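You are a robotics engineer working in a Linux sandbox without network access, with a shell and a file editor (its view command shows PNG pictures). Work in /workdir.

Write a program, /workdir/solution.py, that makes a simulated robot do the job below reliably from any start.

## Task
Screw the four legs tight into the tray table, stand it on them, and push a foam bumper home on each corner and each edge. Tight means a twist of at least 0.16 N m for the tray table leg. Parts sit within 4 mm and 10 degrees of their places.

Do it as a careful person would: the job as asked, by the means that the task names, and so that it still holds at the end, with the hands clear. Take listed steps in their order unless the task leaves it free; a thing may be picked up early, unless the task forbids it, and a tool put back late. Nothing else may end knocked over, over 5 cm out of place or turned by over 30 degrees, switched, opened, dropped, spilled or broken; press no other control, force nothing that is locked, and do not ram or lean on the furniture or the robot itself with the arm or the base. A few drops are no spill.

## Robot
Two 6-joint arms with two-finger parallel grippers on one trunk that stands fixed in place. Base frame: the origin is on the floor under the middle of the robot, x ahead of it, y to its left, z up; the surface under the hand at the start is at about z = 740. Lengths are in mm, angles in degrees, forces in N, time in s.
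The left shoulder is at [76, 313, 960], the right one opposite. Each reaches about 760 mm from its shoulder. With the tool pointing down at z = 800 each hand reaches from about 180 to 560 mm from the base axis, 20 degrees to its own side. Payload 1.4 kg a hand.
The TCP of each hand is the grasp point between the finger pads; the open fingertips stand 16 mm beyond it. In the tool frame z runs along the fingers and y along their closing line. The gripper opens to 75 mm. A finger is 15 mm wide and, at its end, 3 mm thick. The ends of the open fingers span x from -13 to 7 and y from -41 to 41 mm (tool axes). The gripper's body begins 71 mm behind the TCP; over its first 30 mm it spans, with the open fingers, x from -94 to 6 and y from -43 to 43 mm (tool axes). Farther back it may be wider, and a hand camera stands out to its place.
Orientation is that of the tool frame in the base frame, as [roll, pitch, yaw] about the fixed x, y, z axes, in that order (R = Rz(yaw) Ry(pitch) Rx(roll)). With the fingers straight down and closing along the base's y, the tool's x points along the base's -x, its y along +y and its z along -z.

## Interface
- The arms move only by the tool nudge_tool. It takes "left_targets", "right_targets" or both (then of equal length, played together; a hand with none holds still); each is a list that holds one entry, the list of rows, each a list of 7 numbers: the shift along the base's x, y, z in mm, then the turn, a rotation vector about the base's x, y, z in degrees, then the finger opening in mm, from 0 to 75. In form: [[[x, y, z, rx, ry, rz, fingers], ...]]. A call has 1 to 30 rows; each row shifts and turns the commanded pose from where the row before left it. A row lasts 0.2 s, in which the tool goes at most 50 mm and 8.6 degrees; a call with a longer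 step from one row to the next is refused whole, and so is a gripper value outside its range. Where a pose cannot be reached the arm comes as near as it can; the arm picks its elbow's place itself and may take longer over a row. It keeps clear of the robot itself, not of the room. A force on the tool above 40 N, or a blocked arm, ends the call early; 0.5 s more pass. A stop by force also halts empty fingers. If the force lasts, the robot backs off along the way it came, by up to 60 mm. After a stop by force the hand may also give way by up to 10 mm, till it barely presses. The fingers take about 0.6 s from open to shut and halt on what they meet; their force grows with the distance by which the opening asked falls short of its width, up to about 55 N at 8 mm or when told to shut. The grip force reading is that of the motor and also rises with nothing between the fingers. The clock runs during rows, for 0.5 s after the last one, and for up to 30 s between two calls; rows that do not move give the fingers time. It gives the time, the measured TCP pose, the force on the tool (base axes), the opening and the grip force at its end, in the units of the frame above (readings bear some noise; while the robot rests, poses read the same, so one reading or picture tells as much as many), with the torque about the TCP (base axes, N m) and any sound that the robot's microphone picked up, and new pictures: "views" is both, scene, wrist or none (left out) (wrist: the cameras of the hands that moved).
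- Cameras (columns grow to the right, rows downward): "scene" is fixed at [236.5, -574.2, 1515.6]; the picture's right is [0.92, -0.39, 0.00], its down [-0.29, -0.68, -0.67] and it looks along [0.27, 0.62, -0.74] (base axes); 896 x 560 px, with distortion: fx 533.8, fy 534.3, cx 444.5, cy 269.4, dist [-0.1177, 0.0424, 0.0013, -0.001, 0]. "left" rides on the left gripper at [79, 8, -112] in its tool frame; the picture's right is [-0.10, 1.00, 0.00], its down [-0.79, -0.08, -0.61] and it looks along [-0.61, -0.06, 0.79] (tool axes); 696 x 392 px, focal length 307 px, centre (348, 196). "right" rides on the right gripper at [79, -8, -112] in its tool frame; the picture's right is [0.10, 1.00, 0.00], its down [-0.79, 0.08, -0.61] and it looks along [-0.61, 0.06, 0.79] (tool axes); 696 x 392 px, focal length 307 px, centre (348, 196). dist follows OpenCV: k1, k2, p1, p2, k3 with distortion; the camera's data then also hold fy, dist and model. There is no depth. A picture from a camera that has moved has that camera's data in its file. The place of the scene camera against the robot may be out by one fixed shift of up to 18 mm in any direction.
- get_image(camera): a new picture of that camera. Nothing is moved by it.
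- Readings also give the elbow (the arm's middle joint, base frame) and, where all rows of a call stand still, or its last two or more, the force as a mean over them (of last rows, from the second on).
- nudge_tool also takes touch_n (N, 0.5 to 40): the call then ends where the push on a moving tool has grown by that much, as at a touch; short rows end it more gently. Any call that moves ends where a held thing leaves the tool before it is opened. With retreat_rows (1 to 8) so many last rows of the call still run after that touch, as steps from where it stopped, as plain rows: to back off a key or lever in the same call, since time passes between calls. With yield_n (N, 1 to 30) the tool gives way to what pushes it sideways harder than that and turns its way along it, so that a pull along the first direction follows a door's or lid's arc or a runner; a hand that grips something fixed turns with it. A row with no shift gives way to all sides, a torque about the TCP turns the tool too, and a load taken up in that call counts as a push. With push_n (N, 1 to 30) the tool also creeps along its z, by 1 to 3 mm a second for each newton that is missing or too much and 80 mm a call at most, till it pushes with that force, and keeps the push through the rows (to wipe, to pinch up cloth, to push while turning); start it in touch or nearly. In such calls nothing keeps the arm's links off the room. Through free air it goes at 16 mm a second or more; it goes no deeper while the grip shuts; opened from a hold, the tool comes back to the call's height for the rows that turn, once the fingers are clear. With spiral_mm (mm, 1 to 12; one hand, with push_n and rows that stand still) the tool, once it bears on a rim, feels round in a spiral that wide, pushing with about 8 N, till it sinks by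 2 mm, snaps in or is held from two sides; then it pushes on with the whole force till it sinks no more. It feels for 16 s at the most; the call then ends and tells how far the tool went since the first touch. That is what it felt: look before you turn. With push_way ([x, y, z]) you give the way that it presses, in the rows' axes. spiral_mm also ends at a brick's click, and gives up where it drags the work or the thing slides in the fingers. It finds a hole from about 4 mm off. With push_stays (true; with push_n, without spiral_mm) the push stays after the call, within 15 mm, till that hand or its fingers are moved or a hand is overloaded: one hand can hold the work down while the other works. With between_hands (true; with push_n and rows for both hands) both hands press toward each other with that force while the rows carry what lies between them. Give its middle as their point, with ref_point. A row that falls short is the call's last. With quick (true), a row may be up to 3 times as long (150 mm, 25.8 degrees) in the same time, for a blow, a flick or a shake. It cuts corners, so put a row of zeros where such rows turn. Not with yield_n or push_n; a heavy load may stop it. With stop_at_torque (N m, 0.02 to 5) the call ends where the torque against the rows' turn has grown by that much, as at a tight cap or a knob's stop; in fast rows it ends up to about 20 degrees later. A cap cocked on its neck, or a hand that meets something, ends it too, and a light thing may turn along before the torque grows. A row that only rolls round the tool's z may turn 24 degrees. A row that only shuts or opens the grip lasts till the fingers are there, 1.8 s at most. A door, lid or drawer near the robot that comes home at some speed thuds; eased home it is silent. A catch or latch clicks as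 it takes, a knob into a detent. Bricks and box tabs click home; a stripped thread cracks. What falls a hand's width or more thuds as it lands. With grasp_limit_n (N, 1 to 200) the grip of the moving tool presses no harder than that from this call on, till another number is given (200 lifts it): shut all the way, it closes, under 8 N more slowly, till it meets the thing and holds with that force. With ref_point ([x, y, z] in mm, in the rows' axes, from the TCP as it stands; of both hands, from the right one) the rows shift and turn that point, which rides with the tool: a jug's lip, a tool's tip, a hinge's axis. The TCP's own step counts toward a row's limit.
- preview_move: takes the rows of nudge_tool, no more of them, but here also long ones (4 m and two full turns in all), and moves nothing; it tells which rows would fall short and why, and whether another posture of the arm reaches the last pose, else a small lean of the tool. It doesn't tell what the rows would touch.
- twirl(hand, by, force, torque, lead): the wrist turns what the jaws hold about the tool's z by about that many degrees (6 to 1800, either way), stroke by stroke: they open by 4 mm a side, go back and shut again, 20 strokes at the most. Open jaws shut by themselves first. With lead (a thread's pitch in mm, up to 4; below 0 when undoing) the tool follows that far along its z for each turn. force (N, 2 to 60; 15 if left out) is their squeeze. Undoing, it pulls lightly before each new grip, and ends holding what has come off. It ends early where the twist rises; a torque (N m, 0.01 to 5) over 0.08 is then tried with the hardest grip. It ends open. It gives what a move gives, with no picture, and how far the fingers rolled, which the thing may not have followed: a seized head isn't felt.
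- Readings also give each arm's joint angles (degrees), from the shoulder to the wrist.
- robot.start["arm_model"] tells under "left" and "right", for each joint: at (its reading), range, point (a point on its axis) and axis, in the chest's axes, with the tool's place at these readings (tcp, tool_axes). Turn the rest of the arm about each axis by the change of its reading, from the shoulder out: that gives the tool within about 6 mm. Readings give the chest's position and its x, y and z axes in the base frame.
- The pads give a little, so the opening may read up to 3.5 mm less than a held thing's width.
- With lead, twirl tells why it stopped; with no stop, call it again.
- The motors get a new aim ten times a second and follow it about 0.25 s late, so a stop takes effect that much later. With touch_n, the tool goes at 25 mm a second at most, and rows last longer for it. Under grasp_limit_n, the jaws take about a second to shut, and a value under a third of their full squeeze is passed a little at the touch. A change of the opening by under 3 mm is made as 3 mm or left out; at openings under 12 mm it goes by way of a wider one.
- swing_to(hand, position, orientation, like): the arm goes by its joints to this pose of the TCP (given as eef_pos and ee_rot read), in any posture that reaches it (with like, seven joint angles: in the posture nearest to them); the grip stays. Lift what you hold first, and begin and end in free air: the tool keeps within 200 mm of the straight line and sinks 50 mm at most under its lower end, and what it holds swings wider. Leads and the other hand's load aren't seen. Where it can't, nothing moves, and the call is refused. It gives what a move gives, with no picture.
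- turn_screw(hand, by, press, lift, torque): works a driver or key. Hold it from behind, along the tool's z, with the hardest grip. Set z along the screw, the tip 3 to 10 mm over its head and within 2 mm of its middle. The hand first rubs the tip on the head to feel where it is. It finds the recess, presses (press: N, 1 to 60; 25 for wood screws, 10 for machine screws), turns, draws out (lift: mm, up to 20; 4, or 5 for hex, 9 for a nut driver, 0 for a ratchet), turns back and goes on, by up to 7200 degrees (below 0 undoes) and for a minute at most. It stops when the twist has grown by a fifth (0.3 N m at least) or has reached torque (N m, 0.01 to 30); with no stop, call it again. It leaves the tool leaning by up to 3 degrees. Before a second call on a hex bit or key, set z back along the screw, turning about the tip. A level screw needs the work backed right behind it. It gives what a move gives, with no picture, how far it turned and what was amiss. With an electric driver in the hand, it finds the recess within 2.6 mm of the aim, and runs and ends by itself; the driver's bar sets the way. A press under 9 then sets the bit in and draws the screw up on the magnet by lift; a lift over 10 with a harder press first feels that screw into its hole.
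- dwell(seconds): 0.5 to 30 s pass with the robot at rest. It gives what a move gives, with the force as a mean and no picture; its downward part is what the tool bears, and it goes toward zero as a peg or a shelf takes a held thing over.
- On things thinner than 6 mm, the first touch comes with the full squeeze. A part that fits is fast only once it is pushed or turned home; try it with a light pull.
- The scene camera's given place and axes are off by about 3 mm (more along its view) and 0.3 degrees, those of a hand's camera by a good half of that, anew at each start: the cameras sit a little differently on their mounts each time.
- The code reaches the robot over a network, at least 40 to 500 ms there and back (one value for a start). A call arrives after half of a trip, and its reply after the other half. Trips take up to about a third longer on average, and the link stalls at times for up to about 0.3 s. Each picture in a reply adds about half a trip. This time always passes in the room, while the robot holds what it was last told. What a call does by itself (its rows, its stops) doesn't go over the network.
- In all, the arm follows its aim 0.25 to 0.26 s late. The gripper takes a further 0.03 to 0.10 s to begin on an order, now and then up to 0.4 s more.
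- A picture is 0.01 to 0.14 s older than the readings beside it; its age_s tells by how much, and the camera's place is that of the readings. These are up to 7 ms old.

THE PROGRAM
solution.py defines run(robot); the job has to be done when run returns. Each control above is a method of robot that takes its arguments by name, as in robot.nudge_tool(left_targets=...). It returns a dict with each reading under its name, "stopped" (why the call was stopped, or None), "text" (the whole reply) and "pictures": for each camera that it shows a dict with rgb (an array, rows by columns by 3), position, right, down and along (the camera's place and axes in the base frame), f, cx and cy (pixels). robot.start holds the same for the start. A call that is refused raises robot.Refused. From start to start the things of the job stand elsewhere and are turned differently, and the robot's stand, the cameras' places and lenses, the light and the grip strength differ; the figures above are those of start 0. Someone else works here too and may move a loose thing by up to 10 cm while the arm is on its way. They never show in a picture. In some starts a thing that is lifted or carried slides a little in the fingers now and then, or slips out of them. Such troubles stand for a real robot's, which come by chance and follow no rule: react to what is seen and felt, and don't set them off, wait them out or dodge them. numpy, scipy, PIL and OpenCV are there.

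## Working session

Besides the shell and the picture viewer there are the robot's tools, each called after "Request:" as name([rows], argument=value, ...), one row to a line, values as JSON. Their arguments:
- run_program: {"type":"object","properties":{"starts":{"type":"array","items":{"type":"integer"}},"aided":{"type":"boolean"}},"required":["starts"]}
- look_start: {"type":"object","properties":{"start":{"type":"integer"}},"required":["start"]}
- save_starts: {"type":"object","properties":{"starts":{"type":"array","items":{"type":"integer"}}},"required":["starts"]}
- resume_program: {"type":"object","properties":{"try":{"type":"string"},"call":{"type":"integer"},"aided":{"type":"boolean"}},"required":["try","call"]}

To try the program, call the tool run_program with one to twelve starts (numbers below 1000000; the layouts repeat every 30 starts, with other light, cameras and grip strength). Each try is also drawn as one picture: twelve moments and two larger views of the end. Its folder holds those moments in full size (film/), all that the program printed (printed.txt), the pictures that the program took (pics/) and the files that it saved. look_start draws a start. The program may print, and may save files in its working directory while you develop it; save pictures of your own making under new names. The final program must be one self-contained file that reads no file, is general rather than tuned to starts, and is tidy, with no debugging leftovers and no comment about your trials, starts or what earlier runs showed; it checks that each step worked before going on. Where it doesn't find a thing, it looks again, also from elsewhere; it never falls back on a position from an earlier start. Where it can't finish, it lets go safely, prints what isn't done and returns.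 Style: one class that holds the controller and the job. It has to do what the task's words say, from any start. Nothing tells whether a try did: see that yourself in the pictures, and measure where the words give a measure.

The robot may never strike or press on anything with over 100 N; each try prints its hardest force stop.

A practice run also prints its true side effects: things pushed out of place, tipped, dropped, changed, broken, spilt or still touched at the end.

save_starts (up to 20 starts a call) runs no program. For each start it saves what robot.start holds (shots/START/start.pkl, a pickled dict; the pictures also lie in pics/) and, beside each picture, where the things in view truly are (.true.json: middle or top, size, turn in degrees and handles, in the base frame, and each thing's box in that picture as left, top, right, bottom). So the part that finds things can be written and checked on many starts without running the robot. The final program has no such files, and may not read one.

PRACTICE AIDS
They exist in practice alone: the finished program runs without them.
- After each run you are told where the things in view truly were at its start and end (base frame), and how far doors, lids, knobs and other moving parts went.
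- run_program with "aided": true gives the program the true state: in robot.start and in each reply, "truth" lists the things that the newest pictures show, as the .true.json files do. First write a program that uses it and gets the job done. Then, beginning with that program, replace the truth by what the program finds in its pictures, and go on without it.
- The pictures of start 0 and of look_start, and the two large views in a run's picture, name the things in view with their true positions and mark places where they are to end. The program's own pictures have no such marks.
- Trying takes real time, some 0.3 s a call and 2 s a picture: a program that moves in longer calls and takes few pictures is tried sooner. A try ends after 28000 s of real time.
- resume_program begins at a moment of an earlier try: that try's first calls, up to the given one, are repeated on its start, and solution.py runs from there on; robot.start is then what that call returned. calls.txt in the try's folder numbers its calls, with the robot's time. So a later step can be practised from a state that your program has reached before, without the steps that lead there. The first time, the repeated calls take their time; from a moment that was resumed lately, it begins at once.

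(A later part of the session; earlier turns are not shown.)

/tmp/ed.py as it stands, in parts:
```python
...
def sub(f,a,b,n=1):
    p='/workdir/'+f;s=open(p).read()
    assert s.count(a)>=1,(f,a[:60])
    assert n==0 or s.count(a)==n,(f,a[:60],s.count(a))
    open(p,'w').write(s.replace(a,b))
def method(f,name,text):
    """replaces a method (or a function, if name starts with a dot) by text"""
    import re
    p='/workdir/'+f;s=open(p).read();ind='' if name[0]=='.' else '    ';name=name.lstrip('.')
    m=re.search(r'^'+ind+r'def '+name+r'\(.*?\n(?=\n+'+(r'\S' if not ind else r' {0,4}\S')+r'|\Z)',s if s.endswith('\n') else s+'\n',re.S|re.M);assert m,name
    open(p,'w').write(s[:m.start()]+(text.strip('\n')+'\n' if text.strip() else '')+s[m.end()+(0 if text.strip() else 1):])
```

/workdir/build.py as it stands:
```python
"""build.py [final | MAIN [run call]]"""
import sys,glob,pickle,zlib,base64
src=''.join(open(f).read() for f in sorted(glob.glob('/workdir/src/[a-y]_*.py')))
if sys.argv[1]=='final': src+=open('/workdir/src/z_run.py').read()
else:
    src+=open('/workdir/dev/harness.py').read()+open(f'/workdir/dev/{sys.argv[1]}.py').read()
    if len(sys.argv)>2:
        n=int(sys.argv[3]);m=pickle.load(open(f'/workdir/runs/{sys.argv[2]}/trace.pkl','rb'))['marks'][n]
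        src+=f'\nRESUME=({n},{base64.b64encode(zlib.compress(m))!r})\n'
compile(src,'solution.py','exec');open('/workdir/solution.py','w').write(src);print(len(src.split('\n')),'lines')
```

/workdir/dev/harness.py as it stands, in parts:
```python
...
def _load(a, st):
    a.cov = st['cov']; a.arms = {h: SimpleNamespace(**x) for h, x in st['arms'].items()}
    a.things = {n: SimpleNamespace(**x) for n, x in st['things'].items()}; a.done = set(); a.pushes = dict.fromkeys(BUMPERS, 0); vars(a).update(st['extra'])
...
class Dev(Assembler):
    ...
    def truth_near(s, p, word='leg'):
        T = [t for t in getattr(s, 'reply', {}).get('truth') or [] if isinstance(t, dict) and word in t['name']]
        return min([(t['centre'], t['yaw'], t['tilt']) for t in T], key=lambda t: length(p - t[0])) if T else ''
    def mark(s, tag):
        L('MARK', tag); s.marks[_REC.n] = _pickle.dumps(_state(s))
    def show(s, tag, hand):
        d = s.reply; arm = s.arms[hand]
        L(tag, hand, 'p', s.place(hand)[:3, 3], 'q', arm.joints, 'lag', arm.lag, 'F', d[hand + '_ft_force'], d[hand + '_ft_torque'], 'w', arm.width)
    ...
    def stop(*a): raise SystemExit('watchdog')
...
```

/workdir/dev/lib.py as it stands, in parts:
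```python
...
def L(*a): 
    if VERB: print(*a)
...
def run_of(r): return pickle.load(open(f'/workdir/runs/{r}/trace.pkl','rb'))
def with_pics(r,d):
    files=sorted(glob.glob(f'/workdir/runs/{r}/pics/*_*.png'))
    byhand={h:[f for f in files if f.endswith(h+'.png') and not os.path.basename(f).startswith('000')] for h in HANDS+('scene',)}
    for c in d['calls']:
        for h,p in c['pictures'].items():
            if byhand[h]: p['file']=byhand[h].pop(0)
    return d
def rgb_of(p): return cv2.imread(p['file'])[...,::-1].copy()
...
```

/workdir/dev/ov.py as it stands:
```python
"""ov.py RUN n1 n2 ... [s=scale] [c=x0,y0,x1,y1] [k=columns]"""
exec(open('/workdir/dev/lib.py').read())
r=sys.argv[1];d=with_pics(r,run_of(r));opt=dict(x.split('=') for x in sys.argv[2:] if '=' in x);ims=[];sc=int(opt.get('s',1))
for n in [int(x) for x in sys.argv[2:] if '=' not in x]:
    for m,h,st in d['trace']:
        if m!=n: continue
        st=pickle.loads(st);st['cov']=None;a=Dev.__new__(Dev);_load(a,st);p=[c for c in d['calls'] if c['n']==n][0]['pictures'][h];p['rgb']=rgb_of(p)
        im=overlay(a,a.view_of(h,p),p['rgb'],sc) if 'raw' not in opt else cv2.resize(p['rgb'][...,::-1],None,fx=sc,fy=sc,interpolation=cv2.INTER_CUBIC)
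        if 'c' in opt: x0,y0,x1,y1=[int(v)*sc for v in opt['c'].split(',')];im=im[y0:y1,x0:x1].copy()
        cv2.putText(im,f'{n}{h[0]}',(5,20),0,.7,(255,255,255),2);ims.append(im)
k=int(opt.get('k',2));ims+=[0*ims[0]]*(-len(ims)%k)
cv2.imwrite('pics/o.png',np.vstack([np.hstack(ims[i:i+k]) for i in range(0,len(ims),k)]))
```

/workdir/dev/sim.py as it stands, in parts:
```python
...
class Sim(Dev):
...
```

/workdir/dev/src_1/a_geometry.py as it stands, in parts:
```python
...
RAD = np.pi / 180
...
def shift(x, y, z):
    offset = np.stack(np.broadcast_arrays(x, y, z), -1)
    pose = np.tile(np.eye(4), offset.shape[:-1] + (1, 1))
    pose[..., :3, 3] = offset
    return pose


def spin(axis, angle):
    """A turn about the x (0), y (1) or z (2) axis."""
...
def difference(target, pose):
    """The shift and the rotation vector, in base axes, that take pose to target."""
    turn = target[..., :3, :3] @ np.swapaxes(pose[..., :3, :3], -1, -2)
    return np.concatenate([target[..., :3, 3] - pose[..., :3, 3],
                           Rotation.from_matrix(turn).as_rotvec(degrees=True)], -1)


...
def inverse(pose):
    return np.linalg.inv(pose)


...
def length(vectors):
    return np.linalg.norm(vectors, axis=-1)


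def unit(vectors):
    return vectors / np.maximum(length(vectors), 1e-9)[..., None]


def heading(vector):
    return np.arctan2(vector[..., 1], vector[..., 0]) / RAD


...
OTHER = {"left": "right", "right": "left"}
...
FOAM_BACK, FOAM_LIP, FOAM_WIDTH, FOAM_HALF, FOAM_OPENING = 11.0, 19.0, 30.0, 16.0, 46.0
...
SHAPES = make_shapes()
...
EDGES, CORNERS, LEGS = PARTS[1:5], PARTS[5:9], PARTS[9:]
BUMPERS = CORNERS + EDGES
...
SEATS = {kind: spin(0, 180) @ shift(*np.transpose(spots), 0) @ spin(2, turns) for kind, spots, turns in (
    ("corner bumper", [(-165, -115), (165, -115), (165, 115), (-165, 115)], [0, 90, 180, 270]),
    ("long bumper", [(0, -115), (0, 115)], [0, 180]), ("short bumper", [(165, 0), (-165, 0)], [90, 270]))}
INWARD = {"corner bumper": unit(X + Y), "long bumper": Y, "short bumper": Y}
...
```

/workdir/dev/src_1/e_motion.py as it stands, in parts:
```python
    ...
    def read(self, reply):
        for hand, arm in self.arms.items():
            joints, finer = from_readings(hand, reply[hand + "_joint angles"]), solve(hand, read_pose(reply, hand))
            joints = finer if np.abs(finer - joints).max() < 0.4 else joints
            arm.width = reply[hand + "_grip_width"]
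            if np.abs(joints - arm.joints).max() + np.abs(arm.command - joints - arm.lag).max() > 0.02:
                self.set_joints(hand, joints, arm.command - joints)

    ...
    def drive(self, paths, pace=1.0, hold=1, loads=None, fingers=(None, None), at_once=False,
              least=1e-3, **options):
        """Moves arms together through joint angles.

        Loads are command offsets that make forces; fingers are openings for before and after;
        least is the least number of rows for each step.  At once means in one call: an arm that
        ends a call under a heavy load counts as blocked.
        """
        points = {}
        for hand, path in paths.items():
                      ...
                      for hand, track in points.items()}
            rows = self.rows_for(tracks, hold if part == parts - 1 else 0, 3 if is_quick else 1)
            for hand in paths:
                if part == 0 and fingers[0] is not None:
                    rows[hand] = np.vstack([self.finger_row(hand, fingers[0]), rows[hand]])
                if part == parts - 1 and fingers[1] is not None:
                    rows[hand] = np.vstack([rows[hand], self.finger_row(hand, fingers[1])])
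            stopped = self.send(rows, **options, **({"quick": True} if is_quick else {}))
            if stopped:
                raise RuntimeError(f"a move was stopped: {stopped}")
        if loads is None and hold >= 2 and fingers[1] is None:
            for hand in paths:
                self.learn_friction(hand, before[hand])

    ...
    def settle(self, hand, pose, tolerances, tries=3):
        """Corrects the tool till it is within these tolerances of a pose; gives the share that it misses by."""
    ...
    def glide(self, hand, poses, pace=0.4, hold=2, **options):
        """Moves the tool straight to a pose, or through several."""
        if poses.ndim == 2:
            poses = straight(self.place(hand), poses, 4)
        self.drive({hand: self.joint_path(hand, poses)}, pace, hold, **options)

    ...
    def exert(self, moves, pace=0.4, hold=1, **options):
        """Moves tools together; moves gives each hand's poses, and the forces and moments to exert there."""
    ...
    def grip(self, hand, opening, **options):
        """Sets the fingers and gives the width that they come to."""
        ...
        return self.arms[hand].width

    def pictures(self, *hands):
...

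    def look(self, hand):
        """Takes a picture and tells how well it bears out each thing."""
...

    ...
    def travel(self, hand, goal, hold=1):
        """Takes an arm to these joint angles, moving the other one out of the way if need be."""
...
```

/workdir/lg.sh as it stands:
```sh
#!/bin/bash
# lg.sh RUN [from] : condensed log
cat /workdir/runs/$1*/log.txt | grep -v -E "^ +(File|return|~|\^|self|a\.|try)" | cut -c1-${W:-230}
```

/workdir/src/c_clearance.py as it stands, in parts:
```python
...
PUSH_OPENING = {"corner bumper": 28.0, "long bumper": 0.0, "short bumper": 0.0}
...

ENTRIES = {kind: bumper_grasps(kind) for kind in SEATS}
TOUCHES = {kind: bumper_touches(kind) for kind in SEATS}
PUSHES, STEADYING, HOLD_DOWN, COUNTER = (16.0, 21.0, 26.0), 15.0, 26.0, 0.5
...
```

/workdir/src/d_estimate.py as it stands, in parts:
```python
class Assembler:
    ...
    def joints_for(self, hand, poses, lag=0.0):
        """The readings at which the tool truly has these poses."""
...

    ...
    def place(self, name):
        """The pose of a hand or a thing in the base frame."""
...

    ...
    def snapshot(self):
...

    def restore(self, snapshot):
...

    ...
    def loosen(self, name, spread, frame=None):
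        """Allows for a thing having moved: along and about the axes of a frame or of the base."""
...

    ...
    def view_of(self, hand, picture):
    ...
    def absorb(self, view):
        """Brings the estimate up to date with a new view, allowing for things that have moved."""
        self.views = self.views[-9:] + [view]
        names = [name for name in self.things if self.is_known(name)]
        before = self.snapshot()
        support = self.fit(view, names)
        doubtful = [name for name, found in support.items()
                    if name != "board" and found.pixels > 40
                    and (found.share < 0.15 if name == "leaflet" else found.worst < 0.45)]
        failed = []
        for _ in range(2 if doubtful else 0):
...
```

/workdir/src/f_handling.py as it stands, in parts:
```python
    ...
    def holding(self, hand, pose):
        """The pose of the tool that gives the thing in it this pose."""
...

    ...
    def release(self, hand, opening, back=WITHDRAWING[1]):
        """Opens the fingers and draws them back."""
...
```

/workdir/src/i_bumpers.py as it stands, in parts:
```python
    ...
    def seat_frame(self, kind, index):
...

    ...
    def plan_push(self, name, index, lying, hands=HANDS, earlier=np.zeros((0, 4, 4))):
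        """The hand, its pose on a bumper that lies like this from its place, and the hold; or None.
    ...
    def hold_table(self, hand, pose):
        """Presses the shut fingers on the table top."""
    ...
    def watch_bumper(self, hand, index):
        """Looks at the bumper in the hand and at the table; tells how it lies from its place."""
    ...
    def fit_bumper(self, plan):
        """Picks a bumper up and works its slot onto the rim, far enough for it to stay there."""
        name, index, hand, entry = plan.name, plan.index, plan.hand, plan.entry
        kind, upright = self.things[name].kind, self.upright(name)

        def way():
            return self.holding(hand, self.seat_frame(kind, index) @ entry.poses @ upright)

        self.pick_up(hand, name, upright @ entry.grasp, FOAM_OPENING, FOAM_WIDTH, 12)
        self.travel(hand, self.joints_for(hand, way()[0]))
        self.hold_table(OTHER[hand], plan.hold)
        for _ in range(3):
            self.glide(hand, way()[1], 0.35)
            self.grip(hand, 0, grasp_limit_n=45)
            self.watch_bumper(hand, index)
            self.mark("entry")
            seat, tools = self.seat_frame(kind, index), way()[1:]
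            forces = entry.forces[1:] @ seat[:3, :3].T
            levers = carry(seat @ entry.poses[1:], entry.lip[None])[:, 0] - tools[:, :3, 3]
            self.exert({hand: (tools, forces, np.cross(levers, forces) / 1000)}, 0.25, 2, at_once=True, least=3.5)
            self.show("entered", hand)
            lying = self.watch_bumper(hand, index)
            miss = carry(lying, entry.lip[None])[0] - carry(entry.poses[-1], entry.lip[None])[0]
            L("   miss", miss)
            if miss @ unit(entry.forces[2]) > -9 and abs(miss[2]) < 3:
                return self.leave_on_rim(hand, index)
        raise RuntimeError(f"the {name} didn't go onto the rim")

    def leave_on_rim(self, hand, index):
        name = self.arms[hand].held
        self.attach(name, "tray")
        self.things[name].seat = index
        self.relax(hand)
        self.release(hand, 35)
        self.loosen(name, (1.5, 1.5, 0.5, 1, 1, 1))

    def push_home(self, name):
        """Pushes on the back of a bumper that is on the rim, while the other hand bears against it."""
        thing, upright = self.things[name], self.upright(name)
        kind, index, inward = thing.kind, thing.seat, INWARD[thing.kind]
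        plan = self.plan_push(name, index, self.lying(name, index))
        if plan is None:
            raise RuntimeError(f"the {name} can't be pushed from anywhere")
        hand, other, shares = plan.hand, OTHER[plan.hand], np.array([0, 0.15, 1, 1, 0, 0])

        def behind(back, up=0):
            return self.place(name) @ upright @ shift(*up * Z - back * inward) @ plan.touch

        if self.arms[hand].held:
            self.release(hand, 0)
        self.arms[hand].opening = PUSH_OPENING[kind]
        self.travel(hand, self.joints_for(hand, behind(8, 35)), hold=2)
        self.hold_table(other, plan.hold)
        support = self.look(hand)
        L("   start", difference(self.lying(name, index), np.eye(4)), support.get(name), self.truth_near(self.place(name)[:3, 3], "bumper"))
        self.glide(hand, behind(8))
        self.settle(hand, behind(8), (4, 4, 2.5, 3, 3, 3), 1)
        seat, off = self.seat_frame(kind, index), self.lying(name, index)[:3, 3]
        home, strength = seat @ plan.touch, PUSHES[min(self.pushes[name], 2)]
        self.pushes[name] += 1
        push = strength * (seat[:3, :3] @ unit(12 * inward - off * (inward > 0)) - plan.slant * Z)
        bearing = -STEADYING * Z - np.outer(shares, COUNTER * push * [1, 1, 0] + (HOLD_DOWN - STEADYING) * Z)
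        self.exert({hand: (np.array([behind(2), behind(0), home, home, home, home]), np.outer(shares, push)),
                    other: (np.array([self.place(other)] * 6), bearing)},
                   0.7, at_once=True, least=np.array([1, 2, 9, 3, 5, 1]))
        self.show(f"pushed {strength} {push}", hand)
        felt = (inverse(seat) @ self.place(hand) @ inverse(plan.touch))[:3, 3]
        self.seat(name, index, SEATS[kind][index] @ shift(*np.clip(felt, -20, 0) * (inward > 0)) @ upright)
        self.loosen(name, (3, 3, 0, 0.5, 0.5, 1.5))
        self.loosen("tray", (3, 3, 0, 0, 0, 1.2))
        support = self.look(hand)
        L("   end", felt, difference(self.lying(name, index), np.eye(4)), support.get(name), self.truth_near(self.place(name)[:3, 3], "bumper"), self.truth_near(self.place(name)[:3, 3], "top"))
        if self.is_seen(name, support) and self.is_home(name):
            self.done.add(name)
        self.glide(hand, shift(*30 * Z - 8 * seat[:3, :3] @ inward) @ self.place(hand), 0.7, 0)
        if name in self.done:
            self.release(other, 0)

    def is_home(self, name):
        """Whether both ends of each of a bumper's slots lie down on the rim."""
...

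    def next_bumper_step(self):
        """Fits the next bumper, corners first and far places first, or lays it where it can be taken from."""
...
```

View /workdir/pics/o.png

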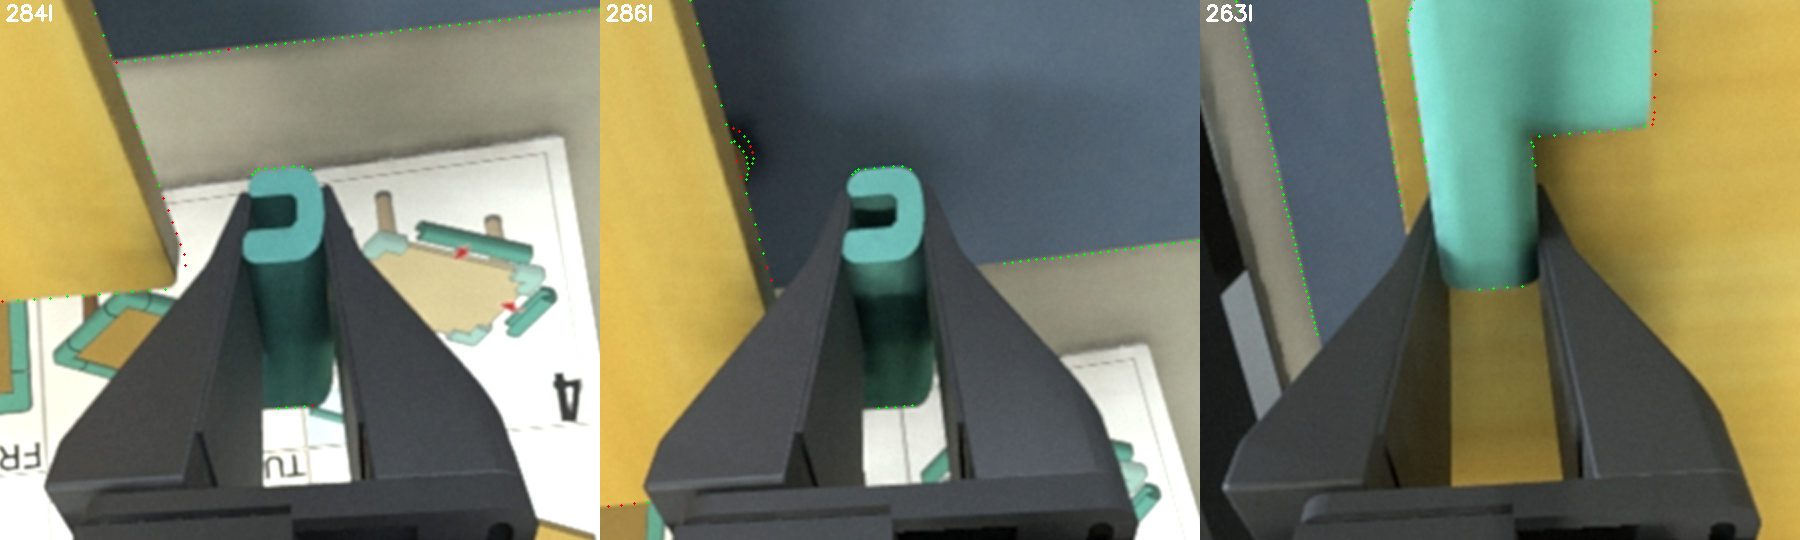

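```bash
cd /workdir; cat > /tmp/e.py <<'EOF'
exec(open('/workdir/dev/ed.py').read())
f='src/c_clearance.py'
sub(f,'''ENTRIES = {kind''','''def bumper_stops(kind):
    """Poses, from its place, in which a bumper comes to a stop on the rim."""
    if kind == "corner bumper":
        angle = np.array([-20, -10, 0, 10, 20])
        out = 49 * np.sin(angle * RAD)
        ramp = out * np.tan(angle * RAD)
        return shift(np.where(angle < 0, out, ramp), np.where(angle < 0, ramp, -out), 0) @ spin(2, angle)
    first, last = -np.transpose([(0, 0), (0, 9), (9, 0), (0, 20), (20, 0), (9, 9), (0, 32), (32, 0)])
    return shift(0, (first + last) / 2, 0) @ spin(2, (last - first) / (2 * SHAPES[kind].solids[0].half[0] * RAD))


ENTRIES = {kind''')
f='src/e_motion.py'
sub(f,'''              least=1e-3, **options):''','''              least=1e-3, may_stop=False, **options):''')
sub(f,'''            if stopped:
                raise RuntimeError(f"a move was stopped: {stopped}")''','''            if stopped and may_stop:
                return
            if stopped:
                raise RuntimeError(f"a move was stopped: {stopped}")''')
f='src/i_bumpers.py'
sub(f,'''            self.glide(hand, way()[1], 0.35)
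            self.grip(hand, 0, grasp_limit_n=45)
            self.watch_bumper(hand, index)
''','''            self.glide(hand, way()[1], 0.35)
            if self.arms[hand].width < 25:
                self.glide(hand, way()[1], 0.35)
            if self.arms[hand].width > 25:
                self.grip(hand, 0, grasp_limit_n=45)
            self.watch_bumper(hand, index)
''')
sub(f,'''        def way():
            return self.holding(hand, self.seat_frame(kind, index) @ entry.poses @ upright)
''','''        def way():
            squeezed = max(FOAM_WIDTH - 2 - self.arms[hand].width, 0)
            nearer = squeezed / 2 * (entry.poses[-1] @ entry.grasp)[:3, 1] * np.r_[0, np.ones(5)][:, None]
            nearer *= np.sign(nearer @ INWARD[kind])[:, None]
            return self.holding(hand, self.seat_frame(kind, index) @ shift(*nearer.T) @ entry.poses @ upright)
''')
sub(f,'''        self.release(hand, 35)
        self.loosen(name, (1.5, 1.5, 0.5, 1, 1, 1))
''','''        self.release(hand, 36)
        self.loosen(name, (2.5, 2.5, 0.5, 1, 1, 4))

    def watch_rim(self, hand, name, guesses):
        """Looks at a bumper on the rim, trying several guesses of how it lies; tells whether one held."""
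        kind, index, upright = self.things[name].kind, self.things[name].seat, self.upright(name)
        view, before, results = self.pictures(hand)[0], self.snapshot(), []
        for lying in guesses:
            self.restore(before)
            self.seat(name, index, SEATS[kind][index] @ lying @ upright)
            self.loosen(name, (3, 3, 0, 0.7, 0.7, 3 if name in CORNERS else 1.5))
            support = self.absorb(view)
            found = support.get(name, SimpleNamespace(share=0, worst=0))
            results.append((found.share + found.worst, self.is_seen(name, support), self.snapshot()))
            if found.worst > 0.88:
                break
        _, is_seen, best = max(results, key=lambda result: result[0])
        self.restore(best)
        L("   rim", [round(r[0], 2) for r in results], difference(self.lying(name, index), np.eye(4)), self.truth_near(self.place(name)[:3, 3], "bumper"), self.truth_near(self.place(name)[:3, 3], "top"))
        return is_seen
''')
method(f,'push_home','''
    def push_home(self, name):
        """Pushes on the back of a bumper that is on the rim, while the other hand bears against it.

        The push first goes the way that the bumper has still to slide, then straight onto the rim.
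        """
        thing, upright = self.things[name], self.upright(name)
        kind, index, inward = thing.kind, thing.seat, INWARD[thing.kind]
        plan = self.plan_push(name, index, self.lying(name, index))
        if plan is None:
            raise RuntimeError(f"the {name} can't be pushed from anywhere")
        hand, other = plan.hand, OTHER[plan.hand]

        def behind(back, up=0):
            return self.place(name) @ upright @ shift(*up * Z - back * inward) @ plan.touch

        if self.arms[hand].held:
            self.release(hand, 0)
        self.arms[hand].opening = PUSH_OPENING[kind]
        self.travel(hand, self.joints_for(hand, behind(8, 35)), hold=2)
        self.hold_table(other, plan.hold)
        self.watch_rim(hand, name, [self.lying(name, index) @ spin(2, turn) for turn in (0, -8, 8)])
        self.glide(hand, behind(8))
        self.settle(hand, behind(8), (4, 4, 2.5, 3, 3, 3), 1)
        seat, lying = self.seat_frame(kind, index), self.lying(name, index)
        home, strength = seat @ plan.touch, PUSHES[min(self.pushes[name], 2)]
        self.pushes[name] += 1
        sliding = unit(inward - np.minimum(lying[:3, 3], 0) * (inward > 0))
        ways = np.array([sliding] * 4 + [inward] * 4) @ seat[:3, :3].T - plan.slant * Z
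        shares = np.array([0, 0.15, 0.8, 0.8, 1, 1, 0, 0])[:, None]
        pushes = strength * shares * ways
        bearing = -COUNTER * pushes * [1, 1, 0] - (STEADYING + shares * (HOLD_DOWN - STEADYING)) * Z
        self.exert({hand: (np.array([behind(2), behind(0)] + [home] * 6), pushes),
                    other: (np.array([self.place(other)] * 8), bearing)},
                   0.7, at_once=True, may_stop=True, least=np.array([1, 2, 7, 2, 3, 2, 5, 1]))
        self.show(f"pushed {strength} {pushes[[2, 4]].ravel()}", hand)
        felt = (inverse(seat) @ self.place(hand) @ inverse(plan.touch))[:3, 3]
        self.loosen("tray", (3, 3, 0, 0, 0, 1.2))
        self.glide(hand, shift(*20 * Z - 10 * seat[:3, :3] @ inward) @ self.place(hand), 0.7, 2)
        stops = sorted([*bumper_stops(kind), lying], key=lambda stop: length((stop[:3, 3] - felt) * (inward > 0)))
        if self.watch_rim(hand, name, stops) and self.is_home(name):
            self.done.add(name)
            self.release(other, 0)
''')
sub('src/d_estimate.py',"self.views = self.views[-9:] + [view]","self.views = [earlier for earlier in self.views[-9:] if earlier is not view] + [view]")
EOF
python3 /tmp/e.py; cat >> dev/simx.py <<'EOF'
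def _wr(s,hand,name,guesses):
    t=s.things[name];up=s.upright(name)
    if len(guesses)>3: s.seat(name,t.seat,SEATS[t.kind][t.seat]@up)
    s.look(hand);return True
Sim.watch_rim=_wr
EOF
cat > dev/m_b5.py <<'EOF'
def main(a):
    for i in range(24):
        if a.done>=set(BUMPERS): break
        a.mark('step');a.next_bumper_step()
    L('tray',a.place('tray')[:3,3],heading(a.place('tray')[:3,0]),a.done)
EOF
python3 dev/sim.py m_b5 040_start22:324 -v | grep -E "fitting|pushing|plan|==|Error|FAILED|MARK (fit|push|pick|set)" | cut -c1-220
```

```text
MARK push_home corner bumper 4
  pushing corner bumper 4 2 left 2.1 at [-9.9 -9.9  9.6] [ 0.4  0.2 -0.9] slant 0.0 q [-28. -16. 137.  34.  15.  17.] hold [415.  -5. 904.]
  fitting 3 [ 272.2 -168. ] None
  plan corner bumper 2 left 4.1 slant 7 at [37.8  4.   5.7] to [328.5  60.7 907.7] [0. 0. 1.]
MARK pick_up left corner bumper 2 10
MARK set_down left
  pushing corner bumper 2 3 None
  fitting 3 [ 272.2 -168. ] corner bumper 2 right 1.9 at [35.2  4.   6.7] [ 0.3  0.  -1. ] q [ 23.  -3. 126.  43.   7.  26.] hold [390. -14. 905.]
MARK fit_bumper 
MARK pick_up right corner bumper 2 12
MARK push_home corner bumper 2
  pushing corner bumper 2 3 right 1.6 at [-8.7 -8.7 13.2] [ 0.4  0.4 -0.8] slant 0.0 q [ 26. -32. 149.  26. -10. -12.] hold [390. -15. 906.]
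  pushing long bumper 1 0 None
  fitting 0 [502.9  -4. ] None
  fitting 1 [272.9  -3. ] None
  plan long bumper 1 right 9.1 slant 172 at [ 5.8  4.  -6.3] to [387.4 -12.2 907.6] [-0. -0. -1.]
MARK pick_up right long bumper 1 10
MARK set_down right
  pushing long bumper 1 0 None
  fitting 0 [502.9  -4. ] long bumper 1 right 3.9 at [1.1 4.  6.7] [ 0.5  0.  -0.9] q [ 28.  55.  44.  58. -20. -39.] hold [383. -39. 904.]
MARK fit_bumper 
MARK pick_up right long bumper 1 12
MARK push_home long bumper 1
  pushing long bumper 1 0 right 2.9 at [-37.7 -21.7   6.1] [ 0.4 -0.2 -0.9] slant 0.05 q [ 22.  49.  58.  49. -15.  26.] hold [382. -39. 904.]
  fitting 1 [272.9  -3.1] None
  plan long bumper 2 None
  fitting 0 [388.6 161.5] None
  fitting 1 [ 387.2 -168.5] short bumper 1 right 2.4 at [33.   4.   5.6] [-0.  0. -1.] q [12. 31. 84. 64.  2. 34.] hold [369.  36. 906.]
MARK fit_bumper 
MARK pick_up right short bumper 1 12
MARK push_home short bumper 1
  pushing short bumper 1 1 right 1.3 at [-18.7 -26.8  20.9] [-0.1  0.7 -0.7] slant 0.0 q [ -8.  26. 109.  63. -40.  75.] hold [369.  35. 906.]
  fitting 1 [272.9  -3.1] None
  plan long bumper 2 None
  fitting 0 [388.6 161.5] None
  plan short bumper 2 right 6.3 slant 0 at [-33.    4.    5.6] to [377.9 -76.1 908.1] [0. 0. 1.]
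MARK pick_up right short bumper 2 10
MARK set_down right
  fitting 1 [272.9  -3.1] None
  plan long bumper 2 None
  fitting 0 [388.6 161.5] short bumper 2 left 2.5 at [33.8  4.   6.3] [-0.1  0.  -1. ] q [-22.  12. 109.  45.   1.  -3.] hold [401. -31. 906.]
MARK fit_bumper 
MARK pick_up left short bumper 2 12
MARK push_home short bumper 2
  pushing short bumper 2 0 left 1.1 at [-19.1 -26.7  19.3] [ 0.   0.7 -0.7] slant 0.0 q [  5.  24. 112.  45.  46. -81.] hold [402. -30. 907.]
  fitting 1 [272.9  -3. ] None
  plan long bumper 2 None
RuntimeError: no bumper can be brought to its place
== 040_start22:324 calls 132 pics 25 t 301 cpu 21
```

```bash
cd /workdir; python3 build.py m_b5 040_start22 324
```

```text
2510 lines
```

Request:
resume_program(try="040_start22", call=324, aided=true)

```text
start 22: the program ran to its end; ended at 1476 s after 166 calls; force stops 0; side effects: tray top is still touched; picture: runs/041_start22/film.png
truly, at the start (base frame, mm): tray table top middle [360.0, 10.0, 760.0], turned -90.0 degrees; tray table leg middle [498.0, 287.0, 761.0], turned 95.0 degrees; tray table leg middle [468.0, 377.0, 761.0], turned -96.0 degrees; tray table leg middle [446.0, 215.0, 811.0], turned 16.0 degrees; tray table leg middle [507.0, 191.0, 762.0], turned -177.0 degrees; corner bumper middle [321.0, 244.0, 762.0], turned 45.0 degrees; corner bumper middle [321.0, 344.0, 762.0], turned 45.0 degrees; corner bumper middle [231.0, 244.0, 762.0], turned 45.0 degrees; corner bumper middle [231.0, 344.0, 762.0], turned 45.0 degrees; long edge bumper middle [360.0, -211.0, 762.0], turned 0.0 degrees; short edge bumper middle [280.0, -336.0, 762.0], turned 0.0 degrees; long edge bumper middle [360.0, -273.0, 762.0], turned 0.0 degrees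; short edge bumper middle [440.0, -336.0, 762.0], turned 0.0 degrees; work board middle [360.0, 10.0, 743.0], turned -90.0 degrees; tray table leaflet middle [710.0, 101.0, 873.0], turned -87.0 degrees
truly, at the end (base frame, mm): tray table top middle [384.0, -9.0, 876.0], turned -91.0 degrees; tray table leg middle [453.0, 107.0, 811.0], turned -73.0 degrees; tray table leg middle [450.0, -127.0, 811.0], turned -70.0 degrees; tray table leg middle [319.0, 109.0, 811.0], turned 105.0 degrees; tray table leg middle [316.0, -125.0, 811.0], turned -53.0 degrees; corner bumper middle [488.0, 142.0, 884.0], turned 134.0 degrees; corner bumper middle [281.0, -159.0, 884.0], turned -46.0 degrees; corner bumper middle [484.0, -162.0, 884.0], turned 44.0 degrees; corner bumper middle [285.0, 144.0, 884.0], turned -136.0 degrees; long edge bumper middle [358.0, -208.0, 762.0], turned 0.0 degrees; short edge bumper middle [278.0, -333.0, 762.0], turned 0.0 degrees; long edge bumper middle [358.0, -270.0, 762.0], turned 0.0 degrees; work board middle [358.0, 12.0, 743.0], turned -90.0 degrees; tray table leaflet middle [710.0, 101.0, 873.0], turned -87.0 degrees
calls 490 time 1475.3 cpu 30 wall 748
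```

```bash
cd /workdir; ./lg.sh 041 | head -150
```

```text
[324 0] MARK step
[324 0] MARK push_home corner bumper 4
[324 0]   pushing corner bumper 4 2 left 2.1 at [-9.9 -9.9  9.6] [ 0.4  0.2 -0.9] slant 0.0 q [-28. -16. 137.  34.  15.  17.] hold [415.  -5. 904.]
[327 1040]   look left innov 1.5 0.29 try:214/0.69/0.57
[327 1040]    rim [np.float64(1.92)] [ -3.6 -30.4  -1.4   0.6  -0.4  -6.4] ([256.0, 144.0, 884.0], -142.0, 91) ([388.0, -12.0, 876.0], -91.0, 180)
[328 1043]   settle left 0.22 calls 0
[329 1049] SOUND heard: snap
[329 1049] pushed 16.0 [ 12.7  -1.7  -0.   11.3 -11.3   0.1] left p [260.3 175.4 891. ] q [-28.5 -16.2 137.8  33.9  14.5  15.5] lag [0.2 0.5 0.5 0.1 0.2 0.1] F [0.0, 0.0, 0.0] [-0.02, 0.05, 0.03] w 27.7
[331 1052]   look left innov 0.9 0.2 
[331 1052]    rim [np.float64(2.0)] [ 1.1  2.1  0.2  0.3  0.6 -0.2] ([289.0, 140.0, 884.0], -136.0, 90) ([388.0, -13.0, 876.0], -91.0, 180)
[332 1055] MARK step
[332 1055]   fitting 3 [ 273.6 -169.8] None
[332 1055]   plan corner bumper 2 left 4.1 slant 15 at [35.2  4.   6.7] to [313.  -74.3 906.8] [-0.  0.  1.]
[332 1055] MARK pick_up left corner bumper 2 10
[334 1062]   look left innov 1.8 0.43 
[336 1067]   grip left 0 -> 26.6 16.2
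[337 1070] MARK set_down left
[342 1087] MARK step
[342 1087]   fitting 3 [ 273.6 -169.9] corner bumper 2 right 1.8 at [ 4.  37.   5.6] [ 0.  0. -1.] q [ 49.   4. 120.  54.   2. -38.] hold [415.   4. 905.]
[342 1087] MARK fit_bumper 
[342 1087] MARK pick_up right corner bumper 2 12
[345 1097]   look right innov 0.8 0.23 
[347 1102]   grip right 0 -> 26.6 5.4
[354 1119]   grip right 0 -> 29.2 43.7
[355 1120]   look right innov 0.7 0.13 try:256/0.50/0.51 co2:351/0.87/0.80 co2(array([1.1, 0.6, 0.1]), -46.0, 83)
[355 1120]    off [-22.8 -29.6   7.3  -9.2   1.1  -0.6] 29.2 ([258.0, -194.0, 890.0], -46.0, 83) ([388.0, -13.0, 876.0], -91.0, 180)
[355 1120] MARK entry
[356 1127] entered right p [ 244.3 -134.5  888.2] q [ 49.8   2.6 122.2  52.3   1.3 -37.9] lag [ 0.8 -1.  -0.4 -5.3 -3.7 -0.8] F [2.5, -2.0, 1.3] [-0.43, 0.25, -0.08] w 29.2
[357 1128]   look right innov 0.2 0.09 try:198/0.35/0.26! co2:534/0.91/0.80 co2(array([ 0.4,  0.1, -0.8]), -46.0, 91)
[357 1128]    off [-28.4   0.7  -1.8   1.3   1.    0.9] 29.2 ([251.0, -162.0, 884.0], -46.0, 91) ([388.0, -12.0, 876.0], -91.0, 180)
[357 1128]    miss [ 0.3  3.2 -2. ]
[359 1132] MARK step
[359 1132] MARK push_home corner bumper 2
[359 1132]   pushing corner bumper 2 3 right 2.5 at [-10.3 -10.3   7.3] [ 0.1  0.3 -1. ] slant 0.02 q [ 26.  -9. 132.  44. -11. -15.] hold [417.   7. 905.]
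[361 1137]   look right innov 0.8 0.22 
[361 1137]   look right innov 0.8 0.22 
[361 1137]   look right innov 0.8 0.22 
[361 1137]    rim [0, 0, 0] [-28.4   0.7  -1.8   1.3   1.    0.9] ([250.0, -164.0, 883.0], -42.0, 91) ([388.0, -12.0, 876.0], -91.0, 180)
[362 1140]   settle right 0.26 calls 0
[363 1146] SOUND heard: snap
[363 1146] pushed 16.0 [12.8  0.2 -0.2 11.4 11.2 -0.3] right p [ 260.7 -182.2  892. ] q [ 25.9  -9.4 132.4  43.8  -9.8 -15.5] lag [ 0.1  0.8  0.7  0.9 -0.5  0.4] F [0.7, -0.5, 0.8] [0.02, -0.02, 0.05] w 27.7
[365 1149]   look right innov 0.8 0.21 
[365 1149]   look right innov 0.8 0.21 
[365 1149]   look right innov 0.8 0.21 
[365 1149]   look right innov 0.8 0.21 
[365 1149]   look right innov 0.8 0.21 
[365 1149]   look right innov 0.8 0.21 
[365 1149]    rim [0, 0, 0, 0, 0, 0] [ 0.  0.  0. -0.  0. -0.] ([285.0, -162.0, 884.0], -46.0, 90) ([388.0, -12.0, 876.0], -91.0, 180)
[365 1149] MARK step
[365 1149] MARK push_home corner bumper 2
[365 1149]   pushing corner bumper 2 3 right 1.5 at [-12.1 -12.1  12.8] [ 0.4  0.6 -0.7] slant 0.0 q [ 15. -37. 155.  23. -26. -20.] hold [417.   9. 906.]
[367 1154]   look right innov 0.5 0.15 bod:648/0.55/0.47
[367 1154]   look right innov 0.5 0.15 bod:648/0.55/0.47
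[367 1154]   look right innov 0.5 0.15 bod:648/0.55/0.47
[367 1154]    rim [0, 0, 0] [ 0.  0.  0. -0. -0.  0.] ([285.0, -162.0, 884.0], -46.0, 90) ([388.0, -12.0, 876.0], -91.0, 180)
[368 1157]   settle right 0.32 calls 0
[369 1163] pushed 21.0 [12.  11.8 -0.  15.  14.7 -0. ] right p [ 272.5 -175.6  910.7] q [ 14.6 -36.9 155.   18.6 -27.1 -20.7] lag [-0.3  0.6  1.3  4.9  1.5 -0.2] F [-0.4, 0.4, 5.8] [0.01, -0.08, 0.0] w 28.4
[371 1166]   look right innov 0.5 0.14 bod:582/0.55/0.45
[371 1166]   look right innov 0.5 0.14 bod:582/0.55/0.45
[371 1166]   look right innov 0.5 0.14 bod:582/0.55/0.45
[371 1166]   look right innov 0.5 0.14 bod:582/0.55/0.45
[371 1166]   look right innov 0.5 0.14 bod:582/0.55/0.45
[371 1166]   look right innov 0.5 0.14 bod:582/0.55/0.45
[371 1166]    rim [0, 0, 0, 0, 0, 0] [ 0.  0.  0. -0. -0.  0.] ([285.0, -162.0, 884.0], -46.0, 90) ([388.0, -12.0, 876.0], -91.0, 180)
[371 1166] MARK step
[371 1166] MARK push_home corner bumper 2
[371 1166]   pushing corner bumper 2 3 right 1.5 at [-12.1 -12.1  12.8] [ 0.4  0.6 -0.7] slant 0.0 q [ 15. -37. 155.  23. -26. -20.] hold [417.   8. 906.]
[373 1170]   look right innov 0.3 0.1 bod:684/0.59/0.52
[373 1170]   look right innov 0.3 0.1 bod:684/0.59/0.52
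[373 1170]   look right innov 0.3 0.1 bod:684/0.59/0.52
[373 1170]    rim [0, 0, 0] [ 0.  0.  0. -0. -0.  0.] ([285.0, -162.0, 884.0], -46.0, 90) ([388.0, -12.0, 876.0], -91.0, 180)
[374 1173]   settle right 0.14 calls 0
[375 1179] pushed 26.0 [14.8 14.6 -0.  18.5 18.2 -0.1] right p [ 275.3 -171.9  915. ] q [ 15.2 -36.8 154.6  17.7 -27.4 -20.2] lag [-0.   0.4  1.7  5.7  1.6  0.3] F [1.2, 0.8, 4.6] [-0.02, -0.07, 0.03] w 27.7
[377 1182]   look right innov 0.6 0.16 bod:555/0.53/0.42
[377 1182]   look right innov 0.6 0.16 bod:555/0.53/0.42
[377 1182]   look right innov 0.6 0.16 bod:555/0.53/0.42
[377 1182]   look right innov 0.6 0.16 bod:555/0.53/0.42
[377 1182]   look right innov 0.6 0.16 bod:555/0.53/0.42
[377 1182]   look right innov 0.6 0.16 bod:555/0.53/0.42
[377 1182]    rim [0, 0, 0, 0, 0, 0] [ 0. -0.  0. -0. -0.  0.] ([285.0, -162.0, 884.0], -46.0, 90) ([388.0, -12.0, 876.0], -91.0, 180)
[377 1182] MARK step
[377 1182] MARK push_home corner bumper 2
[377 1182]   pushing corner bumper 2 3 right 1.5 at [-12.1 -12.1  12.8] [ 0.4  0.6 -0.7] slant 0.0 q [ 15. -37. 155.  23. -26. -20.] hold [417.   8. 906.]
[380 1187]   look right innov 0.3 0.13 bod:684/0.58/0.50
[380 1187]   look right innov 0.3 0.13 bod:684/0.58/0.50
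[380 1187]   look right innov 0.3 0.13 bod:684/0.58/0.50
[380 1187]    rim [0, 0, 0] [ 0.  0.  0.  0. -0.  0.] ([285.0, -162.0, 884.0], -46.0, 90) ([388.0, -12.0, 876.0], -91.0, 180)
[381 1190]   settle right 0.48 calls 0
[382 1196] pushed 26.0 [14.8 14.6 -0.  18.5 18.2 -0.1] right p [ 275.3 -173.3  914.4] q [ 14.7 -37.1 154.9  17.6 -27.3 -19.9] lag [-0.5  0.8  1.3  5.8  1.6 -0.1] F [1.8, 1.1, 3.9] [0.04, -0.09, 0.03] w 28.1
[384 1199]   look right innov 0.3 0.09 bod:562/0.55/0.45
[384 1199]   look right innov 0.3 0.09 bod:562/0.55/0.45
[384 1199]   look right innov 0.3 0.09 bod:562/0.55/0.45
[384 1199]   look right innov 0.3 0.09 bod:562/0.55/0.45
[384 1199]   look right innov 0.3 0.09 bod:562/0.55/0.45
[384 1199]   look right innov 0.3 0.09 bod:562/0.55/0.45
[384 1199]    rim [0, 0, 0, 0, 0, 0] [ 0.  0.  0. -0. -0.  0.] ([284.0, -162.0, 884.0], -46.0, 90) ([387.0, -12.0, 876.0], -91.0, 180)
[384 1199] MARK step
[384 1199] MARK push_home corner bumper 2
[384 1199]   pushing corner bumper 2 3 right 1.5 at [-12.1 -12.1  12.8] [ 0.4  0.6 -0.7] slant 0.0 q [ 15. -37. 155.  23. -26. -20.] hold [415.   8. 906.]
[386 1203]   look right innov 0.5 0.17 bod:691/0.59/0.51
[386 1203]   look right innov 0.5 0.17 bod:691/0.59/0.51
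[386 1203]   look right innov 0.5 0.17 bod:691/0.59/0.51
[386 1203]    rim [0, 0, 0] [ 0.  0.  0. -0. -0.  0.] ([284.0, -162.0, 884.0], -46.0, 90) ([387.0, -11.0, 876.0], -91.0, 180)
[387 1206]   settle right 0.29 calls 0
[388 1212] pushed 26.0 [14.8 14.6 -0.  18.5 18.2 -0.1] right p [ 272.2 -174.8  911.4] q [ 15.1 -36.9 154.9  18.6 -27.1 -20.4] lag [ 0.1  0.6  1.4  4.7  1.2 -0.5] F [0.6, -0.4, 5.3] [0.06, -0.07, -0.05] w 28.4
[390 1215]   look right innov 0.2 0.07 bod:583/0.55/0.45
[390 1215]   look right innov 0.2 0.07 bod:583/0.55/0.45
[390 1215]   look right innov 0.2 0.07 bod:583/0.55/0.45
[390 1215]   look right innov 0.2 0.07 bod:583/0.55/0.45
[390 1215]   look right innov 0.2 0.07 bod:583/0.55/0.45
[390 1215]   look right innov 0.2 0.07 bod:583/0.55/0.45
[390 1215]    rim [0, 0, 0, 0, 0, 0] [ 0.  0.  0. -0. -0.  0.] ([285.0, -161.0, 884.0], -46.0, 90) ([387.0, -11.0, 876.0], -91.0, 180)
[390 1215] MARK step
[390 1215] MARK push_home corner bumper 2
[390 1215]   pushing corner bumper 2 3 right 1.5 at [-12.1 -12.1  12.8] [ 0.4  0.6 -0.7] slant 0.0 q [ 15. -37. 155.  23. -26. -20.] hold [415.   9. 906.]
[392 1219]   look right innov 0.5 0.2 bod:678/0.59/0.51
[392 1219]   look right innov 0.5 0.2 bod:678/0.59/0.51
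[392 1219]   look right innov 0.5 0.2 bod:678/0.59/0.51
[392 1219]    rim [0, 0, 0] [ 0.  0.  0. -0. -0.  0.] ([285.0, -161.0, 884.0], -46.0, 90) ([387.0, -11.0, 876.0], -91.0, 180)
[393 1222]   settle right 0.34 calls 0
[394 1228] pushed 26.0 [14.8 14.6 -0.  18.5 18.2 -0.1] right p [ 274.3 -168.6  916.5] q [ 16.  -37.1 154.7  17.4 -27.2 -19.6] lag [-0.8  0.8  1.5  5.9  1.3 -0.3] F [1.1, 1.0, 6.2] [0.02, -0.11, 0.07] w 27.7
[396 1231]   look right innov 0.2 0.06 bod:549/0.53/0.42
[396 1231]   look right innov 0.2 0.06 bod:549/0.53/0.42
[396 1231]   look right innov 0.2 0.06 bod:549/0.53/0.42
[396 1231]   look right innov 0.2 0.06 bod:549/0.53/0.42
[396 1231]   look right innov 0.2 0.06 bod:549/0.53/0.42
[396 1231]   look right innov 0.2 0.06 bod:549/0.53/0.42
[396 1231]    rim [0, 0, 0, 0, 0, 0] [ 0.  0.  0. -0. -0.  0.] ([284.0, -161.0, 884.0], -46.0, 90) ([387.0, -11.0, 876.0], -91.0, 180)
[396 1231] MARK step
[396 1231] MARK push_home corner bumper 2
[396 1231]   pushing corner bumper 2 3 right 1.5 at [-12.1 -12.1  12.8] [ 0.4  0.6 -0.7] slant 0.0 q [ 15. -37. 155.  23. -26. -20.] hold [415.   8. 906.]
[398 1235]   look right innov 0.4 0.14 bod:685/0.59/0.52
[398 1235]   look right innov 0.4 0.14 bod:685/0.59/0.52
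[398 1235]   look right innov 0.4 0.14 bod:685/0.59/0.52
[398 1235]    rim [0, 0, 0] [ 0.  0.  0. -0. -0.  0.] ([284.0, -161.0, 884.0], -46.0, 90) ([387.0, -11.0, 876.0], -91.0, 180)
[399 1238]   settle right 0.32 calls 0
[400 1244] pushed 26.0 [14.8 14.6 -0.  18.5 18.2 -0.1] right p [ 274.3 -174.1  913.5] q [ 14.4 -36.9 154.9  18.  -27.8 -20.5] lag [-0.2  0.6  1.4  5.2  1.9 -0.4] F [1.1, 0.7, 3.4] [0.05, -0.03, -0.02] w 27.7
[402 1247]   look right innov 0.3 0.08 bod:568/0.54/0.44
[402 1247]   look right innov 0.3 0.08 bod:568/0.54/0.44
[402 1247]   look right innov 0.3 0.08 bod:568/0.54/0.44
[402 1247]   look right innov 0.3 0.08 bod:568/0.54/0.44
[402 1247]   look right innov 0.3 0.08 bod:568/0.54/0.44
[402 1247]   look right innov 0.3 0.08 bod:568/0.54/0.44
[402 1247]    rim [0, 0, 0, 0, 0, 0] [ 0.  0.  0. -0. -0.  0.] ([284.0, -161.0, 884.0], -46.0, 90) ([387.0, -11.0, 876.0], -91.0, 180)
[402 1247] MARK step
[402 1247] MARK push_home corner bumper 2
[402 1247]   pushing corner bumper 2 3 right 1.5 at [-12.1 -12.1  12.8] [ 0.4  0.6 -0.7] slant 0.0 q [ 15. -37. 155.  23. -26. -20.] hold [414.   9. 905.]
[405 1252]   look right innov 0.5 0.19 bod:682/0.58/0.51
[405 1252]   look right innov 0.5 0.19 bod:682/0.58/0.51
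[405 1252]   look right innov 0.5 0.19 bod:682/0.58/0.51
```

```bash
cd /workdir; grep -c "SOUND" runs/0{26,27,28,29,30,31,32,33,34,35,36,37,38,39,40,41}_start22/log.txt; grep -h SOUND runs/0[234]*/log.txt | sort | uniq -c; python3 dev/ov.py 041_start22 355 357 k=2 s=1; cp pics/o.png /tmp/o1.png; python3 - <<'EOF'
exec(open('/workdir/dev/lib.py').read())
r='041_start22';d=with_pics(r,run_of(r));ims=[]
for n in (355,357):
    m,h,st=[t for t in d['trace'] if t[0]==n][0];st=pickle.loads(st);st['cov']=None;a=Dev.__new__(Dev);_load(a,st);p=[c for c in d['calls'] if c['n']==n][0]['pictures'][h];p['rgb']=rgb_of(p)
    ims.append(np.array([(128,128,128),(200,80,0),(120,255,120),(0,220,255),(0,60,160),(0,0,0),(255,0,255)],np.uint8)[a.view_of(h,p).colours])
cv2.imwrite('pics/o.png',np.vstack([cv2.imread('/tmp/o1.png'),np.hstack(ims)]))
EOF
```

```text
runs/026_start22/log.txt:0
runs/027_start22/log.txt:0
runs/028_start22/log.txt:0
runs/029_start22/log.txt:1
runs/030_start22/log.txt:0
runs/031_start22/log.txt:0
runs/032_start22/log.txt:0
runs/033_start22/log.txt:0
runs/034_start22/log.txt:0
runs/035_start22/log.txt:0
runs/036_start22/log.txt:0
runs/037_start22/log.txt:0
runs/038_start22/log.txt:0
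runs/039_start22/log.txt:0
runs/040_start22/log.txt:0
runs/041_start22/log.txt:2
      1 [262 849] SOUND heard: thud
      1 [329 1049] SOUND heard: snap
      1 [363 1146] SOUND heard: snap
```

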